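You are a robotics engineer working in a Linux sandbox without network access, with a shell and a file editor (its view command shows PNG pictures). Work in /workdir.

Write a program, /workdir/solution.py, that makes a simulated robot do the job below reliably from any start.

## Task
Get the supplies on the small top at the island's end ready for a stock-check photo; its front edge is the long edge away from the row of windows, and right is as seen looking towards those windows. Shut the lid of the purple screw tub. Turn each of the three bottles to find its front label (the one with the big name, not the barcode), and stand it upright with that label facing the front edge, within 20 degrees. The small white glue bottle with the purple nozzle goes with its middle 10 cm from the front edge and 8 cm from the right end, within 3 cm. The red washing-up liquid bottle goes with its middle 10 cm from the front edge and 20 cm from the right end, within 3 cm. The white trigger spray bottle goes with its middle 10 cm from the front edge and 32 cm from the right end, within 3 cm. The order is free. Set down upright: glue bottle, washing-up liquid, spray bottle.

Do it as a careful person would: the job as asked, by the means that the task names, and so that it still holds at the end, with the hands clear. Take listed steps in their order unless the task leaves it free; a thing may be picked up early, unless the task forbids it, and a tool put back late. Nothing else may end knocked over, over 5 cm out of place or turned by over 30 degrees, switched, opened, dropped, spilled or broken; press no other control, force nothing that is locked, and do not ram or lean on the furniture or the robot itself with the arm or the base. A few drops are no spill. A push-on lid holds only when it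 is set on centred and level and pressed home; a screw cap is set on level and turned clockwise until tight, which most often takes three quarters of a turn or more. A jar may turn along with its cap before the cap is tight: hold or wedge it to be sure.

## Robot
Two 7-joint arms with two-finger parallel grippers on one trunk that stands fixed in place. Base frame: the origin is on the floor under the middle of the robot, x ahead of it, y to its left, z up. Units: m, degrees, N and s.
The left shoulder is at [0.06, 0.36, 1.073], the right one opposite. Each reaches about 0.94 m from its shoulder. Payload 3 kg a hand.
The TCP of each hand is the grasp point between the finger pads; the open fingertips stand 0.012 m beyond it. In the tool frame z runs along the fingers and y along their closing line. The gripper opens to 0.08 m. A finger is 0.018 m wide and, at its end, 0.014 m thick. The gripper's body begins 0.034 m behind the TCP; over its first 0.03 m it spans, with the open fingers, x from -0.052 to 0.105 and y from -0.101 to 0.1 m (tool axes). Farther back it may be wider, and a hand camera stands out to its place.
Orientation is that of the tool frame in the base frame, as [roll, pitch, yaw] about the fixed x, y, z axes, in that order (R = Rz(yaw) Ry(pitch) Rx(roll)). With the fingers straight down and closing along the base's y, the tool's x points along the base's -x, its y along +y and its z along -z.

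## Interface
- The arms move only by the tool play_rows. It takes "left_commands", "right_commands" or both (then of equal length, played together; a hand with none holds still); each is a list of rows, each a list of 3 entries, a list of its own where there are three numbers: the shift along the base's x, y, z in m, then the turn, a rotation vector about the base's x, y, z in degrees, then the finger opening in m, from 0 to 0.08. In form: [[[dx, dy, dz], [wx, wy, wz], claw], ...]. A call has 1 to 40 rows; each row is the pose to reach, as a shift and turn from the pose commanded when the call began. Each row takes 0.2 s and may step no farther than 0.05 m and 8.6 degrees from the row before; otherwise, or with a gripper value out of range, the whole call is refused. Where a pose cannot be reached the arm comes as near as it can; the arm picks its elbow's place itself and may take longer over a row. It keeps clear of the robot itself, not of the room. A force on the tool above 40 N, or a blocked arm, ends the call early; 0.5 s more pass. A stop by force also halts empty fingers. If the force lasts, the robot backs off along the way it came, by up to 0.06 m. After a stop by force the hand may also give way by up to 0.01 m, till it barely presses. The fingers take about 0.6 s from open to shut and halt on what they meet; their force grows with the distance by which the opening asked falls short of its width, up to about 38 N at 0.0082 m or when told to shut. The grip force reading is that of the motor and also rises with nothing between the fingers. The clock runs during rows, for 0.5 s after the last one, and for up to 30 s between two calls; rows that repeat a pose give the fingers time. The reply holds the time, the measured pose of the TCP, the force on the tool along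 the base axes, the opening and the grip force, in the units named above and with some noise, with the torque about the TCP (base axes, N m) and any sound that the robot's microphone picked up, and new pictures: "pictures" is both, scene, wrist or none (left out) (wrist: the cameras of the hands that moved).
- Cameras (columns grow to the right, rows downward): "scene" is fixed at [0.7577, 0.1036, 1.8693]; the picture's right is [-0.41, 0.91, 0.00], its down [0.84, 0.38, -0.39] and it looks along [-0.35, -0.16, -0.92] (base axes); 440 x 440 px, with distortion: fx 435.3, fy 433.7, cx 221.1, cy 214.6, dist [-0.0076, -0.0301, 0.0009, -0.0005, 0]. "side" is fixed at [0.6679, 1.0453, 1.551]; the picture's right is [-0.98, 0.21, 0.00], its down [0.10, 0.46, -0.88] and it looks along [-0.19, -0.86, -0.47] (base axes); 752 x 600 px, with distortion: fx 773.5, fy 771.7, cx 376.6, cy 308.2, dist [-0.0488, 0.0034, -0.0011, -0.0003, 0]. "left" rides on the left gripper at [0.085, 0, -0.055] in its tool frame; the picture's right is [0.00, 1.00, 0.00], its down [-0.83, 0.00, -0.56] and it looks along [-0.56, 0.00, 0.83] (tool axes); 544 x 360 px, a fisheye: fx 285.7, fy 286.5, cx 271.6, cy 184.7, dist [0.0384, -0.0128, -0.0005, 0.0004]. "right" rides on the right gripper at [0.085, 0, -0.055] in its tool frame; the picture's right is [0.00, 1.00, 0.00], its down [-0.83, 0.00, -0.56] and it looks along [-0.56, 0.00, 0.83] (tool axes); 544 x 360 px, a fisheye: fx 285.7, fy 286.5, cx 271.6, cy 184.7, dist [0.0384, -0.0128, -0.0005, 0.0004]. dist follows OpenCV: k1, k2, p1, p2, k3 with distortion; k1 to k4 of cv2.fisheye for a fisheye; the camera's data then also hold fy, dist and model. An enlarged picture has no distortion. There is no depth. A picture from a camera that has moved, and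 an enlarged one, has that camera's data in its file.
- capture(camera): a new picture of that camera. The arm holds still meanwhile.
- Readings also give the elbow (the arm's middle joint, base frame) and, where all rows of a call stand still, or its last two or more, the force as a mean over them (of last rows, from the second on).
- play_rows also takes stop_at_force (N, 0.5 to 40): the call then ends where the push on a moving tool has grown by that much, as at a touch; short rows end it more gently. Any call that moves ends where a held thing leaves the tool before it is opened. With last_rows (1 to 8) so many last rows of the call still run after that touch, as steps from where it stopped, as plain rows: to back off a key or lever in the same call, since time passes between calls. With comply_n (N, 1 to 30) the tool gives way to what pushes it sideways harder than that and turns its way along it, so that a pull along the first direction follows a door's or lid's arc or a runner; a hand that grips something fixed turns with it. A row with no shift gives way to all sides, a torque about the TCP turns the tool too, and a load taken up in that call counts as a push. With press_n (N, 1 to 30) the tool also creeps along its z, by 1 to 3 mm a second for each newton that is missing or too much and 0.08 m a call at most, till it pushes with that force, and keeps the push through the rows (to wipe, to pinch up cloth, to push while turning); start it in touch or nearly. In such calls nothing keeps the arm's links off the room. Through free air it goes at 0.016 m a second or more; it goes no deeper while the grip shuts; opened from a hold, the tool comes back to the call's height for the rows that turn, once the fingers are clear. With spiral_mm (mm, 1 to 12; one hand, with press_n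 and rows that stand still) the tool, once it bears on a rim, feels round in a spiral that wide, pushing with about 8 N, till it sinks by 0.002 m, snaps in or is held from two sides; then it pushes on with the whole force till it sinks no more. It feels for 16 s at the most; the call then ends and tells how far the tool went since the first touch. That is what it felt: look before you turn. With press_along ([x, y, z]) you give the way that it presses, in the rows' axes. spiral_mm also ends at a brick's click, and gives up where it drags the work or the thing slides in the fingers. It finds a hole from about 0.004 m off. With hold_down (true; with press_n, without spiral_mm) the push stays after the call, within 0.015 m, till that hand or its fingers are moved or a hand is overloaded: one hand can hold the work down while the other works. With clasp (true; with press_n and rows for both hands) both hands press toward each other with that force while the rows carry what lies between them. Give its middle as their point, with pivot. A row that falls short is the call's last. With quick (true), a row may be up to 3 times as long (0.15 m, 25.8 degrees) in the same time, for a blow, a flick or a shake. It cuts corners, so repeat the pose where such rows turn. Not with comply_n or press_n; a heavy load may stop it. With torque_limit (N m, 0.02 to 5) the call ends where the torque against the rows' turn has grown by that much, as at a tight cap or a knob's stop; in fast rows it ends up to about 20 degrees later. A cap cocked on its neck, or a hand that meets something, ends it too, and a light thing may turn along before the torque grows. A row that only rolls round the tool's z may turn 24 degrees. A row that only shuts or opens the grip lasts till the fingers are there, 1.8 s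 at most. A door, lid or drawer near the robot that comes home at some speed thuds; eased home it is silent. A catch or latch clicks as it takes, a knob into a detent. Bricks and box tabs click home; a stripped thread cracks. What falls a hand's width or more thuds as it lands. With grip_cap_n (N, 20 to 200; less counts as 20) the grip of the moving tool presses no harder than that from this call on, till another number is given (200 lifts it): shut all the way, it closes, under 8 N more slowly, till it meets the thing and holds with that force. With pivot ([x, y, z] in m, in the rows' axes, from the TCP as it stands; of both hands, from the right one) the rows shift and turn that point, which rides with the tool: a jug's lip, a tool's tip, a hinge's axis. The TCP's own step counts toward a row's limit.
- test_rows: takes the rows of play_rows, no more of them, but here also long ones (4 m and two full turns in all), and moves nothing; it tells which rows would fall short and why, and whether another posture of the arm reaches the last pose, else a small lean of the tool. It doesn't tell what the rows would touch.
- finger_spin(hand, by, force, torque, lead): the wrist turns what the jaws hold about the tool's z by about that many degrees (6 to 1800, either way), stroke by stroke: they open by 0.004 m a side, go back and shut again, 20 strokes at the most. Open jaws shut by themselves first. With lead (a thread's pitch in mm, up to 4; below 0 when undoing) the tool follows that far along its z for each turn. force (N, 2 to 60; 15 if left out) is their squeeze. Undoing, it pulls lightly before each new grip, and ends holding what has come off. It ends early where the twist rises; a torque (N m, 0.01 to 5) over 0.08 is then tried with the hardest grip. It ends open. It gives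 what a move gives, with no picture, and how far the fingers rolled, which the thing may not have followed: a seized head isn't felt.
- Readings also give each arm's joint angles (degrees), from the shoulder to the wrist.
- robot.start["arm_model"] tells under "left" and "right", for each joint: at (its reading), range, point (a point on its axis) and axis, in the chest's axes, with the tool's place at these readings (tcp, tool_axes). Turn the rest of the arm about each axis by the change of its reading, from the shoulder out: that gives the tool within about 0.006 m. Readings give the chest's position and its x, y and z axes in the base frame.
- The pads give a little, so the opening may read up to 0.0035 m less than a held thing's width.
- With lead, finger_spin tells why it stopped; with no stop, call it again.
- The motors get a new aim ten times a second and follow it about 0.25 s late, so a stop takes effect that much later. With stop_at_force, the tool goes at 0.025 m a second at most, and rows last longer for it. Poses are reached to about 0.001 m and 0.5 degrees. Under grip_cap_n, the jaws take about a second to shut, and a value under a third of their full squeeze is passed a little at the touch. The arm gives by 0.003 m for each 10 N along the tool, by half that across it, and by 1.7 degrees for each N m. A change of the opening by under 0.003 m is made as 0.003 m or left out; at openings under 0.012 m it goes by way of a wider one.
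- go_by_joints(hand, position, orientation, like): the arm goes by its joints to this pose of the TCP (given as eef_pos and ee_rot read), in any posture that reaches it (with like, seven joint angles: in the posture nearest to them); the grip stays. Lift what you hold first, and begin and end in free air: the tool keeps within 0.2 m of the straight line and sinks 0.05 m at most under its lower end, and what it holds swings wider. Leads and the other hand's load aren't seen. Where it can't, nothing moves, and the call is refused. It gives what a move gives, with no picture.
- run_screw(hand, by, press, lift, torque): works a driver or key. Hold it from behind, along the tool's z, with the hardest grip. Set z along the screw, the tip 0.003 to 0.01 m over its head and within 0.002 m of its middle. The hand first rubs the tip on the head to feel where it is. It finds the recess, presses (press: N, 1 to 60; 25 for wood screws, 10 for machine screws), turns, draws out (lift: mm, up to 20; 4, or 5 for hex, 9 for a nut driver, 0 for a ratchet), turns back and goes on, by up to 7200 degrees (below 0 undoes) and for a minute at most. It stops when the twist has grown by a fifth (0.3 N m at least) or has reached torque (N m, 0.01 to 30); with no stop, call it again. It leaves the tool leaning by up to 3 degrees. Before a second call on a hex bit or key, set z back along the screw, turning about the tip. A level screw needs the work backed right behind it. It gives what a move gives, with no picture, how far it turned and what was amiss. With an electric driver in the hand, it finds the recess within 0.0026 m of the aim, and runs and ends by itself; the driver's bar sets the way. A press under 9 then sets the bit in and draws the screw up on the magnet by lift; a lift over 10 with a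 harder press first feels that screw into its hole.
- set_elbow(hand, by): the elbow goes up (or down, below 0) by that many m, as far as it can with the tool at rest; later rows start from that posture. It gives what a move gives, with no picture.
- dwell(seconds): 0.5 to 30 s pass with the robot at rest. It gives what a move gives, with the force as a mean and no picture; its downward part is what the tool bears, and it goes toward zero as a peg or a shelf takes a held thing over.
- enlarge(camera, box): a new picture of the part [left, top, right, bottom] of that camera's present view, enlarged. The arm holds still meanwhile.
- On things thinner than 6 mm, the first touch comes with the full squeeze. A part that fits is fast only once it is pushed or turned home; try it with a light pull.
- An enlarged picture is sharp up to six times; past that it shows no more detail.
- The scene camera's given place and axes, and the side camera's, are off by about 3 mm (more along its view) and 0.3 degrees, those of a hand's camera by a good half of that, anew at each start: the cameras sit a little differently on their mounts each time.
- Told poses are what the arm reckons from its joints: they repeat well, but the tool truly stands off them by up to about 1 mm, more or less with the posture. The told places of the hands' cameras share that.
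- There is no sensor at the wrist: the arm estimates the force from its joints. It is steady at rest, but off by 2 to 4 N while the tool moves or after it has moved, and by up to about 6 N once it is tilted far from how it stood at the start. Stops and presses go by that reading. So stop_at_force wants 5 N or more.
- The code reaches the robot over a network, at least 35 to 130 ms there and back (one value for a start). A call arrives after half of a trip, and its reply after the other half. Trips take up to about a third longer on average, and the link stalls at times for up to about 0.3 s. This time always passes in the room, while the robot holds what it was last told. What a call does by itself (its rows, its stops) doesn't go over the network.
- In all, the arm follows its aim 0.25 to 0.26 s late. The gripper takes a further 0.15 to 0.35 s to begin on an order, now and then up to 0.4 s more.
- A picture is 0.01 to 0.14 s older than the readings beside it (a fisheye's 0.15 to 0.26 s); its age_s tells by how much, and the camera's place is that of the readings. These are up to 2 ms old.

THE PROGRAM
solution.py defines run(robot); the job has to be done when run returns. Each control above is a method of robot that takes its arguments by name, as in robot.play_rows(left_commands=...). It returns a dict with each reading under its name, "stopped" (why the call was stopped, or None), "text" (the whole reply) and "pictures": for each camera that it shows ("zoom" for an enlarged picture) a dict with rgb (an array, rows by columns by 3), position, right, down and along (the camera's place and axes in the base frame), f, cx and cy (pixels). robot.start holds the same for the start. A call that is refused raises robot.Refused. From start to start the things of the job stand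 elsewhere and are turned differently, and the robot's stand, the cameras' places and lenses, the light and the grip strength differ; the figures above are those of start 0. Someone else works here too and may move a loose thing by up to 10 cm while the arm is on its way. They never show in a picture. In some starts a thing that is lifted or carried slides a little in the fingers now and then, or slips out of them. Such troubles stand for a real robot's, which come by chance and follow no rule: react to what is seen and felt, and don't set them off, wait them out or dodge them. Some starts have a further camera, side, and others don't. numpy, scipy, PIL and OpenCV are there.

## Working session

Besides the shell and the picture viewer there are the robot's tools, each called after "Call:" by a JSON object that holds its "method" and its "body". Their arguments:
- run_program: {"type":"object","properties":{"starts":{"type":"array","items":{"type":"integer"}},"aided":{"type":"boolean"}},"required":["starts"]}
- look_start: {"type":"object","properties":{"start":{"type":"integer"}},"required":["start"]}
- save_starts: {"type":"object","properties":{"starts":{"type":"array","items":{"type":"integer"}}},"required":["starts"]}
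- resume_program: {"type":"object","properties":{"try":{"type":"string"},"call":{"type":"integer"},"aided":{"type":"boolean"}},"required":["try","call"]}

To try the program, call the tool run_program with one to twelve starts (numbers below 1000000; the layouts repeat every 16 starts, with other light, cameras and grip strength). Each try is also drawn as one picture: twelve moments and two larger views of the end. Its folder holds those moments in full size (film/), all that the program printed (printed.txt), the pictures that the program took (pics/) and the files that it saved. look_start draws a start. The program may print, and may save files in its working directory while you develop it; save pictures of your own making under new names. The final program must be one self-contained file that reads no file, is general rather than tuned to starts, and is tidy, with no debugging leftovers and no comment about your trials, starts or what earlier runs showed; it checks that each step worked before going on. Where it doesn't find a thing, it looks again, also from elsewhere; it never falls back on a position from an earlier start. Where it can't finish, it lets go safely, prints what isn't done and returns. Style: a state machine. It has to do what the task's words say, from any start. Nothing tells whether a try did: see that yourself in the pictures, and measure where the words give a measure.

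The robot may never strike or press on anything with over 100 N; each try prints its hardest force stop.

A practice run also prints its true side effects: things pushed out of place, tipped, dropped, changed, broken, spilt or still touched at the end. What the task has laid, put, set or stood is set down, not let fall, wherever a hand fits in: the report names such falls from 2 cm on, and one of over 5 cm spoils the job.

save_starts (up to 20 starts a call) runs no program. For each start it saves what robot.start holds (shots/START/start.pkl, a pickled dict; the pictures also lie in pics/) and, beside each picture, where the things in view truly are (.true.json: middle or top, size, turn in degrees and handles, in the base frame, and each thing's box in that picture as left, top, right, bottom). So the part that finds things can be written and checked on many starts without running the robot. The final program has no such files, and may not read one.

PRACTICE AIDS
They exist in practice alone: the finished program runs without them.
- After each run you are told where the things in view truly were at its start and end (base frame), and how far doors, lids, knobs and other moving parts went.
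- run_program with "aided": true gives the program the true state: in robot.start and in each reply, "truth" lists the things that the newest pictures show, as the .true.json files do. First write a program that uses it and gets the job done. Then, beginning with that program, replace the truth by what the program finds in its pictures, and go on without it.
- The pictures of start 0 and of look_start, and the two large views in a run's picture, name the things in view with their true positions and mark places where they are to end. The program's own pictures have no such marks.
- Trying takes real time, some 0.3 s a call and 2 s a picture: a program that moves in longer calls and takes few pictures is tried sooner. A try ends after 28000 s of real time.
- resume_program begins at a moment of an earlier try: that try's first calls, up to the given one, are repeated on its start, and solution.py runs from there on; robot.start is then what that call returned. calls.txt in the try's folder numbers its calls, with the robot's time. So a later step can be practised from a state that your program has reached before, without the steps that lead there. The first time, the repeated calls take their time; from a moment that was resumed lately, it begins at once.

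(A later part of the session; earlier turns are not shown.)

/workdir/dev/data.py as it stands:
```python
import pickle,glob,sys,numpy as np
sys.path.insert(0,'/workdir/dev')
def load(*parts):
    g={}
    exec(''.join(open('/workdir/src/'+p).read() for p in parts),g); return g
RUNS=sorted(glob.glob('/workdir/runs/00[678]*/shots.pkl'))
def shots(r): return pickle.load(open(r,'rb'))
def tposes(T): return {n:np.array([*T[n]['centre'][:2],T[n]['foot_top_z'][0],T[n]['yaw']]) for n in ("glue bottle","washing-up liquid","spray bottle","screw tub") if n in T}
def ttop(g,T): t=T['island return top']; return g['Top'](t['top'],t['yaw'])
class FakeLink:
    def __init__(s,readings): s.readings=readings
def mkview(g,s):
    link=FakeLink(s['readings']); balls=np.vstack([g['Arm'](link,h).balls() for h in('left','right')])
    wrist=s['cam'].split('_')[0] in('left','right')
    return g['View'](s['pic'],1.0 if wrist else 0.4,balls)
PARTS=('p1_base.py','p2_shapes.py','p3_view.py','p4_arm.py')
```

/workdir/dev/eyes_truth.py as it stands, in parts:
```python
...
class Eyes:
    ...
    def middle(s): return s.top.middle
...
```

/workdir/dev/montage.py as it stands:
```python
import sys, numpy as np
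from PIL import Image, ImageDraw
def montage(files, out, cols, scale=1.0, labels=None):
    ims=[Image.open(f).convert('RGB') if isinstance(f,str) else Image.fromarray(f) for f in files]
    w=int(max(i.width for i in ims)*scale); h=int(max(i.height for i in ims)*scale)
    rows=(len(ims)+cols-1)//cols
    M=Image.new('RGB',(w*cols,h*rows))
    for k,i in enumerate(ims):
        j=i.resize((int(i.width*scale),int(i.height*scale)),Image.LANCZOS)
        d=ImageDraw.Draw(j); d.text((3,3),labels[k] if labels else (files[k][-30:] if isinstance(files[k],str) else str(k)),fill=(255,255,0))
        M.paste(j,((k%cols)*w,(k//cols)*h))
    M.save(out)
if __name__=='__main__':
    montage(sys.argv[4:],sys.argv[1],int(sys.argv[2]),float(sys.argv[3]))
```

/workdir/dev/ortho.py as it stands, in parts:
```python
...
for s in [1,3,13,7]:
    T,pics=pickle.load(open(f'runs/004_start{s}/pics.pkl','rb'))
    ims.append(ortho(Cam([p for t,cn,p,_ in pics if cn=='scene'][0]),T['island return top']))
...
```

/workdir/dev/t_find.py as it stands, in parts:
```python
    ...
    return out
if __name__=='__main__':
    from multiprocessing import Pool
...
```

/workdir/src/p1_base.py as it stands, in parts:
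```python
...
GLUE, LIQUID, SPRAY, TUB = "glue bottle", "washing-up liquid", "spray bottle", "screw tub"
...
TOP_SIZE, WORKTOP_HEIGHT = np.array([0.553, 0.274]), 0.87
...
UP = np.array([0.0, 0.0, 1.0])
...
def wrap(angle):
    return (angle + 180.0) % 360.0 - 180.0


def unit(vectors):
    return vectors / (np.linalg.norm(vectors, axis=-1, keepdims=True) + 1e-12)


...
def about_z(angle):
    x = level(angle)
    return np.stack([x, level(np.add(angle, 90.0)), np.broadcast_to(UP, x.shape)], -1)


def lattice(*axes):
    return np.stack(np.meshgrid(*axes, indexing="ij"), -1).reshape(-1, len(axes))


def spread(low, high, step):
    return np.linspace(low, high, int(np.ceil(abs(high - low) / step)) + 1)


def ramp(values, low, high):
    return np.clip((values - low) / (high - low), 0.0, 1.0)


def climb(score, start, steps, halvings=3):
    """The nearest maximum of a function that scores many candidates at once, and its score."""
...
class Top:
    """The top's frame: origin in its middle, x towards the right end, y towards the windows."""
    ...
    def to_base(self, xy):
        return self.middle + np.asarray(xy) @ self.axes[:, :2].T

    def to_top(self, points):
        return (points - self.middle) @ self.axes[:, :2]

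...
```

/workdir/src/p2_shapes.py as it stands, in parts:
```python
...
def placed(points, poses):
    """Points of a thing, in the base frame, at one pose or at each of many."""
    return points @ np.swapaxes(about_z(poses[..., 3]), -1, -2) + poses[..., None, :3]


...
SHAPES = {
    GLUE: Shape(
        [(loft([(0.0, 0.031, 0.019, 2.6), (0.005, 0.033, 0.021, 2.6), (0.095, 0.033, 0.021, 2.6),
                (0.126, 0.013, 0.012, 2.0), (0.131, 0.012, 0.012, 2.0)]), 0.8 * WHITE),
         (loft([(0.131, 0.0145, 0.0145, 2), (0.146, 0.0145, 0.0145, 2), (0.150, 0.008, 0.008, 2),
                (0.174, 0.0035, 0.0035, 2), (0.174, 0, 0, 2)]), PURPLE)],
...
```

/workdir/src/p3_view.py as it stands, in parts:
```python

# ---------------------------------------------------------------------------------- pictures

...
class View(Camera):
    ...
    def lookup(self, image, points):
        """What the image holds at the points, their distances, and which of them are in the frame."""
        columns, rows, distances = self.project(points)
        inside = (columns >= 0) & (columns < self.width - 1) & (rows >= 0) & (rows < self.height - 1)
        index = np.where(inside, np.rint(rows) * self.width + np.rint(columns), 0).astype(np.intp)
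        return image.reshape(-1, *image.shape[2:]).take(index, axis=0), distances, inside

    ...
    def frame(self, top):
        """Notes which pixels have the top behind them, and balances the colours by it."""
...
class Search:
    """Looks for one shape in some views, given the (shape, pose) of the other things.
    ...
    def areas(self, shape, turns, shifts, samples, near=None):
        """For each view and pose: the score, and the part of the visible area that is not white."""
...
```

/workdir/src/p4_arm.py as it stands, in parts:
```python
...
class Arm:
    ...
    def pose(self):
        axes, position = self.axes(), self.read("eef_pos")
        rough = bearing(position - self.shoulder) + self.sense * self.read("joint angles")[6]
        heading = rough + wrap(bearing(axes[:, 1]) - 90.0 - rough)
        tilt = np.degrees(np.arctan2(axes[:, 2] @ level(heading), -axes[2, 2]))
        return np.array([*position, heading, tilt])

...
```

```bash
cd /workdir; cat > src/p3b_top.py <<'E'


class OutlineSearch:
    """Looks for the top as a rectangle of wood with the things on it. Seen across it, its long
    edges and its right end stand out against the floor; its left end joins the island's wood."""

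    def __init__(self, views, things):
        self.views, self.places = views, np.array([pose[:3] for _, pose in things])
        self.layers = [np.dstack([view.wood, layers[..., -1]]) for view, layers in zip(views, Search(views, things).layers)]

    def wood(self, view, layers, points):
        found, distances, inside = view.lookup(layers, points)
        return found[..., 0], inside & (distances < found[..., 1])

    def score(self, tries, bands, spacing):
        """For each try (x, y, yaw): the length of edge that has wood within and none without."""
        poses = np.insert(tries, 2, WORKTOP_HEIGHT, axis=1)
        total = 0.0
        for out in np.array([(0.0, 1, 0), (0, -1, 0), (1, 0, 0)]):
            along, half = np.cross(UP, out), np.append(TOP_SIZE, 0) / 2
            edge = out * half + np.outer(spread(-0.95, 0.95, spacing / np.abs(along) @ half), along * half)
            for (view, layers), band in itertools.product(zip(self.views, self.layers), bands):
                sight = unit(placed(edge, poses) - view.place)
                across = ramp(np.einsum("pnk,pk->pn", sight, about_z(poses[:, 3]) @ out), -0.15, 0.05)
                (inner, seen), (outer, clear) = (self.wood(view, layers, placed(edge + s * band * out, poses)) for s in (-1, 1))
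                total += view.trust * spacing / len(bands) * np.sum((inner - outer) * across * seen * clear, axis=1)
        return total

    def beyond_left_end(self, tries):
        """For each try: how much more wood there is beyond the left end than beyond the right."""
        poses = np.insert(tries, 2, WORKTOP_HEIGHT, axis=1)
        patch = lattice(TOP_SIZE[0] / 2 + np.array([0.03, 0.07, 0.11]), [-0.1, -0.03, 0.03, 0.1], [0.0])
        shares = []
        for side in (-1, 1):
            found = [self.wood(view, layers, placed(side * patch, poses)) for view, layers in zip(self.views, self.layers)]
            shares.append(sum((wood * seen).sum(1) for wood, seen in found) / (1 + sum(seen.sum(1) for _, seen in found)))
        return shares[0] - shares[1]

    def refine(self, top):
        best = np.array([*top.middle[:2], top.yaw])
        for bands, steps in (((0.008, 0.016), (0.008, 0.008, 2.0)), ((0.002, 0.004, 0.007), (0.002, 0.002, 0.5))):
            best, score = climb(lambda tries: self.score(tries, bands, 0.012), best, steps, 2)
        return Top([*best[:2], WORKTOP_HEIGHT], best[2]), score

    def find(self):
        x, y = self.places[:, :2].mean(0)
        tries = lattice(x + spread(-0.24, 0.24, 0.02), y + spread(-0.24, 0.24, 0.02), np.arange(-180, 180, 6.0))
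        offsets = (self.places - np.insert(tries[:, :2], 2, 0, axis=1)[:, None]) @ about_z(tries[:, 2])
        tries = tries[np.all(np.abs(offsets[..., :2]) < TOP_SIZE / 2 - 0.005, axis=(1, 2))]
        if not len(tries):
            return None, 0.0
        x, y, yaw = tries[np.argmax(self.score(tries, (0.015, 0.03), 0.05) + 0.3 * self.beyond_left_end(tries))]
        return self.refine(Top([x, y, WORKTOP_HEIGHT], yaw))
E
sed -i 's/spread(-0.95, 0.95, spacing \/ np.abs(along) @ half)/spread(-0.95, 0.95, spacing \/ (np.abs(along) @ half))/' src/p3b_top.py
sed -i "s/'p3_view.py',/'p3_view.py','p3b_top.py',/" dev/data.py
cat > dev/t_top.py <<'E'
from data import *
import time,json
g=load(*PARTS); globals().update({k:v for k,v in g.items() if not k.startswith('__')})
def sets(mode):
    if mode=='start':
        for s in range(32):
            st=pickle.load(open(f'/workdir/shots/{s}/start.pkl','rb')); T={}
            for f in glob.glob(f'/workdir/shots/{s}/**/*.true.json',recursive=True):
                J=json.load(open(f)); J=J if isinstance(J,list) else J.get('things',J)
                T.update({t['name']:t for t in J})
            yield f'start{s}',[dict(cam=c,pic=p,readings=st) for c,p in st['pictures'].items() if c!='side'],T
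    else:
        for r in RUNS:
            S=shots(r); ss=[s for s in S if s['n']==1 and s['tag']=='survey' and s['cam'] in ('left','right','scene')]
            if mode=='front': ss+=[s for s in S if s['tag']=='front'][:1]
            yield r[14:25],ss,ss[-1]['truth']
def job(a):
    tag,ss,T=a; top=ttop(g,T); P=tposes(T); t0=time.time()
    V=[mkview(g,s) for s in ss]; spots=lattice(spread(0.15,0.95,0.016),spread(-0.6,0.7,0.016),[WORKTOP_HEIGHT]); E={}; line=''
    for name in (LIQUID,SPRAY,TUB,GLUE):
        se=Search(V,[(SHAPES[k],p) for k,p in E.items()]); p,sc,lead=se.find(SHAPES[name],spots)
        A=se.areas(SHAPES[name],about_z(p[None,3]),p[None,:3],slice(None))[...,0]; q=A[:,1].sum()/(A[:,2].sum()+1e-9)
        line+=f" | {name[:4]} {np.linalg.norm(p[:2]-P[name][:2])*1000:4.0f} q{q:5.2f} v{(A[:,1]>1.5e-4).sum()}"
        if q>0.25 and (A[:,1]>1.5e-4).sum()>1: E[name]=p
    if not E: print(tag,line,'none'); return
    th=[(SHAPES[k],p) for k,p in E.items()]
    t,sc=OutlineSearch(V,th).find()
    if t is None: print(tag,line,'no top'); return
    for v in V: v.frame(t)
    o=OutlineSearch(V,th); t,sc=o.refine(t); b=o.beyond_left_end(np.array([[*t.middle[:2],t.yaw]]))[0]
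    print(tag,line,'| top',(top.to_top(t.middle)*1000).round(0),round(wrap(t.yaw-top.yaw),1),f'sc {sc:.2f} b {b:.2f} {time.time()-t0:.0f}s',flush=True)
if __name__=='__main__':
    from multiprocessing import Pool
    for _ in Pool(2).imap(job,sets(sys.argv[1])): pass
E
ls shots/3; cd dev;  export OMP_NUM_THREADS=1 OPENBLAS_NUM_THREADS=1; python t_top.py start; python t_top.py park
```

```text
pics
start.pkl
start0  | wash    1 q 0.63 v3 | spra    2 q 0.46 v2 | scre    0 q 0.89 v3 | glue   82 q 0.00 v0 | top [-4.  1.] 0.4 sc 0.59 b 0.82 2s
start1  | wash    2 q 0.52 v3 | spra  421 q 0.68 v1 | scre    2 q 0.98 v3 | glue    4 q 0.69 v2 | top [-6.  2.] 0.8 sc 0.67 b 0.52 3s
start2  | wash    1 q 0.67 v3 | spra  405 q 0.97 v1 | scre    2 q 0.65 v3 | glue  886 q 0.00 v0 | top [-2.  2.] -0.1 sc 0.65 b 0.38 2s
start3  | wash    2 q 0.59 v3 | spra  372 q-0.01 v1 | scre    3 q 0.79 v3 | glue  501 q 0.00 v0 | top [-6.  1.] 0.1 sc 0.59 b 0.67 3s
start4  | wash    1 q 0.75 v3 | spra    3 q 0.70 v2 | scre    2 q 1.05 v3 | glue  416 q 1.28 v1 | top [-4.  2.] 0.1 sc 0.82 b 0.60 3s
start5  | wash    2 q 0.66 v3 | spra    5 q 0.54 v2 | scre    0 q 0.86 v3 | glue  408 q 0.00 v0 | top [9. 1.] 0.0 sc 0.72 b 0.76 3s
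start6  | wash    2 q 0.57 v3 | spra  813 q 0.00 v0 | scre    3 q 0.92 v2 | glue    1 q 0.59 v3 | top [-0.  1.] -0.1 sc 0.58 b 0.46 2s
start7  | wash    0 q 0.63 v3 | spra    2 q 0.60 v2 | scre    1 q 0.77 v3 | glue    8 q 0.87 v1 | top [-10.   0.] 0.1 sc 0.43 b 0.88 2s
start8  | wash    1 q 0.45 v2 | spra    2 q 0.58 v2 | scre    2 q 0.57 v3 | glue    3 q 0.22 v1 | top [18.  2.] 0.9 sc 0.36 b 0.89 3s
start9  | wash    4 q 0.74 v3 | spra 1089 q 0.00 v0 | scre    1 q 0.79 v3 | glue    5 q 0.51 v2 | top [4. 2.] 0.2 sc 0.73 b 0.73 2s
start10  | wash    2 q 0.63 v3 | spra  348 q-0.31 v1 | scre    2 q 0.88 v3 | glue    6 q 0.33 v2 | top [-7.  3.] -0.1 sc 0.48 b 0.27 3s
start11  | wash    6 q 0.53 v2 | spra  620 q-1.00 v0 | scre    2 q 0.70 v2 | glue  341 q 1.45 v1 | top [-201.  -17.] -175.8 sc 0.39 b 0.25 3s
start12  | wash    3 q 0.60 v3 | spra  330 q-0.06 v1 | scre    2 q 0.77 v3 | glue    3 q 0.64 v2 | top [3. 1.] -0.1 sc 0.66 b 0.52 3s
start13  | wash    2 q 0.63 v3 | spra  856 q 0.00 v0 | scre    2 q 0.73 v3 | glue    1 q 0.69 v2 | top [-1. -1.] 0.2 sc 0.59 b 0.48 2s
start15  | wash    1 q 0.68 v3 | spra  902 q 0.00 v0 | scre    2 q 1.11 v3 | glue    2 q 0.79 v2 | top [-18.  -1.] -179.8 sc 0.64 b 0.57 2s
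start14  | wash    2 q 0.73 v3 | spra    2 q 0.38 v2 | scre    0 q 1.14 v3 | glue    2 q 0.61 v2 | top [ 9. -1.] 0.9 sc 0.28 b 0.51 3s
start16  | wash    3 q 0.64 v3 | spra  364 q 0.70 v1 | scre    3 q 0.76 v3 | glue    2 q 0.64 v2 | top [1. 2.] 0.4 sc 0.55 b 0.45 2s
start17  | wash    1 q 0.56 v3 | spra  361 q 0.14 v1 | scre    0 q 0.93 v3 | glue    1 q 0.60 v2 | top [-2.  2.] -0.1 sc 0.76 b 0.60 3s
start18  | wash    2 q 0.71 v3 | spra  382 q 0.98 v1 | scre    4 q 0.99 v2 | glue  886 q 0.00 v0 | top [ 16. -28.] 7.9 sc 0.42 b 0.78 3s
start19  | wash    2 q 0.53 v3 | spra  578 q-0.25 v0 | scre    3 q 0.76 v3 | glue    1 q 0.49 v2 | top [ 1. -0.] 0.1 sc 0.63 b 0.68 3s
start20  | wash    1 q 0.76 v3 | spra  736 q-1.00 v0 | scre    2 q 0.97 v3 | glue  375 q 0.00 v0 | top [-5. -5.] -0.1 sc 0.41 b 0.46 2s
start21  | wash    2 q 0.34 v2 | spra    2 q 0.52 v2 | scre    2 q 0.73 v3 | glue  408 q 0.00 v0 | top [-12.  -0.] 0.0 sc 0.61 b 0.90 2s
start23  | wash    3 q 0.73 v3 | spra    5 q 0.41 v2 | scre    2 q 1.24 v3 | glue    2 q 0.84 v2 | top [ 6. -1.] 1.0 sc 0.46 b 0.77 2s
start22  | wash    1 q 0.72 v3 | spra  413 q 0.66 v1 | scre    2 q 0.64 v2 | glue    3 q 0.32 v2 | top [ 2. -0.] 0.4 sc 0.56 b 0.50 3s
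start24  | wash    2 q 0.68 v3 | spra    4 q 0.82 v3 | scre    2 q 0.91 v3 | glue    1 q 0.38 v2 | top [1. 1.] -0.1 sc 0.32 b 0.55 3s
start25  | wash    1 q 0.71 v3 | spra  317 q 0.76 v1 | scre    2 q 0.73 v3 | glue    2 q 0.50 v3 | top [-2. -1.] 0.1 sc 0.75 b 0.62 3s
start26  | wash    2 q 0.74 v3 | spra    3 q 0.85 v2 | scre    4 q 1.02 v3 | glue    3 q 0.57 v1 | top [-4. -2.] 0.4 sc 0.54 b 0.54 3s
start27  | wash    7 q 0.56 v1 | spra    4 q 0.57 v2 | scre    1 q 0.74 v3 | glue    8 q 0.77 v1 | top [-1. 34.] 6.4 sc 0.19 b 0.76 3s
start28  | wash    2 q 0.48 v2 | spra  459 q 0.82 v1 | scre    2 q 1.00 v3 | glue  419 q 0.83 v1 | top [-11.   0.] 0.1 sc 0.70 b 0.42 3s
start29  | wash    4 q 0.65 v3 | spra  384 q 0.90 v1 | scre    4 q 0.84 v3 | glue    3 q 0.37 v1 | top [ 4. -1.] -0.1 sc 0.71 b 0.53 3s
start30  | wash    2 q 0.73 v3 | spra    2 q 0.56 v2 | scre    4 q 1.13 v2 | glue  418 q 1.44 v1 | top [-2. -2.] 0.1 sc 0.66 b 0.38 3s
start31  | wash    1 q 0.60 v3 | spra  700 q 0.00 v0 | scre    2 q 0.91 v3 | glue  605 q 0.00 v0 | top [-6.  1.] 0.0 sc 0.69 b 0.20 3s
006_start0/  | wash    3 q 0.69 v3 | spra    4 q 0.82 v2 | scre    2 q 0.81 v3 | glue    2 q 0.83 v3 | top [-10.  -1.] 0.8 sc 0.42 b 0.51 3s
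006_start15  | wash    2 q 0.69 v2 | spra    2 q 0.71 v2 | scre    3 q 0.93 v2 | glue    1 q 0.61 v2 | top [-12.  46.] 0.1 sc 0.34 b 0.12 3s
007_start11  | wash    3 q 0.76 v3 | spra    6 q 0.87 v2 | scre    3 q 0.77 v3 | glue    2 q 0.61 v3 | top [-4.  1.] 1.1 sc 0.36 b 0.53 3s
007_start15  | wash    2 q 0.69 v2 | spra    3 q 0.71 v2 | scre    3 q 0.93 v2 | glue    1 q 0.63 v2 | top [-11.  46.] 0.1 sc 0.35 b 0.12 3s
007_start2/  | wash    2 q 0.53 v3 | spra  904 q-1.00 v0 | scre    1 q 0.65 v3 | glue  505 q 0.00 v0 | top [-3.  1.] -0.1 sc 0.53 b 0.24 3s
007_start24  | wash    4 q 0.72 v3 | spra    6 q 0.94 v3 | scre    6 q 0.70 v2 | glue    2 q 0.44 v2 | top [-6. -4.] 0.8 sc 0.29 b 0.55 3s
008_start1/  | wash    1 q 0.60 v3 | spra    6 q 0.76 v2 | scre    4 q 0.67 v3 | glue    3 q 0.64 v3 | top [-13.  -2.] 2.1 sc 0.39 b 0.43 3s
008_start10  | wash    3 q 0.69 v3 | spra    5 q 0.65 v2 | scre    3 q 0.54 v3 | glue    6 q 0.39 v2 | top [-20. -13.] -0.6 sc 0.27 b 0.36 3s
008_start12  | wash    4 q 0.50 v3 | spra    6 q 0.66 v2 | scre    6 q 0.71 v3 | glue    3 q 0.59 v2 | top [-1. -5.] -0.1 sc 0.39 b 0.28 3s
008_start13  | wash    5 q 0.70 v3 | spra    1 q 0.77 v2 | scre    4 q 0.68 v3 | glue    3 q 0.87 v3 | top [-11. -16.] 1.9 sc 0.29 b 0.24 3s
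008_start14  | wash    3 q 0.74 v3 | spra    2 q 0.34 v2 | scre    3 q 1.02 v3 | glue    4 q 0.61 v3 | top [-10. -12.] -0.5 sc 0.33 b 0.57 3s
008_start16  | wash    5 q 0.63 v3 | spra    4 q 0.57 v2 | scre    6 q 0.56 v3 | glue    3 q 0.62 v3 | top [-8. -7.] 1.5 sc 0.31 b 0.41 3s
008_start20  | wash    4 q 0.76 v3 | spra    6 q 0.80 v3 | scre    3 q 0.78 v3 | glue    2 q 0.61 v3 | top [-20. -11.] 0.1 sc 0.28 b 0.34 3s
008_start3/  | wash    2 q 0.63 v3 | spra    5 q 0.71 v2 | scre    5 q 0.45 v2 | glue    0 q 0.62 v3 | top [-8. -2.] 1.0 sc 0.36 b 0.29 3s
008_start5/  | wash    1 q 0.73 v3 | spra    4 q 0.67 v2 | scre    3 q 0.83 v3 | glue    3 q 0.48 v3 | top [-5. -1.] 0.1 sc 0.48 b 0.49 3s
008_start6/  | wash    3 q 0.37 v3 | spra  892 q-0.47 v0 | scre    6 q 0.60 v3 | glue    3 q 0.61 v3 | top [-2.  2.] 0.2 sc 0.54 b 0.30 3s
008_start7/  | wash    1 q 0.69 v3 | spra    5 q 0.66 v2 | scre    2 q 0.76 v3 | glue    3 q 0.46 v3 | top [-7. -6.] 0.6 sc 0.35 b 0.43 3s
008_start9/  | wash    3 q 0.50 v3 | spra 1087 q 0.00 v0 | scre    5 q 0.66 v3 | glue    7 q 0.38 v3 | top [ -4. -22.] 7.0 sc 0.39 b 0.36 3s
```

```bash
cd /workdir/dev; cat > t_ortho.py <<'E'
from t_top import *
from montage import montage
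want=sys.argv[2:]; ims=[]
for tag,ss,T in sets(sys.argv[1]):
    if tag.strip('/') not in want: continue
    top=ttop(g,T); G=lattice(spread(-.42,.42,.0025),spread(.26,-.26,.0025)); nx=len(spread(-.42,.42,.0025))
    row=[]
    for s in ss:
        v=mkview(g,s).frame(top); c,_,ins=v.lookup(np.dstack([v.rgb,v.wood*255]),top.to_base(G)); c=(c*ins[:,None]).reshape(nx,-1,4).transpose(1,0,2).astype(np.uint8)
        a=c[...,:3].copy(); b=np.dstack([c[...,3]]*3).copy()
        for im in(a,b):
            for sx in(-1,1):
                for sy in(-1,1): cv2.circle(im,(int((.42+sx*.2765)/.0025),int((.26+sy*.137)/.0025)),2,(255,0,0),-1)
        row+=[a,b]
    ims+=row
montage(ims,'../view/a.png',2*len(ss),1.0,['']*100)
E
python t_ortho.py park 006_start15 008_start10 008_start9 008_start20 008_start13
```

```text
(no output)
```

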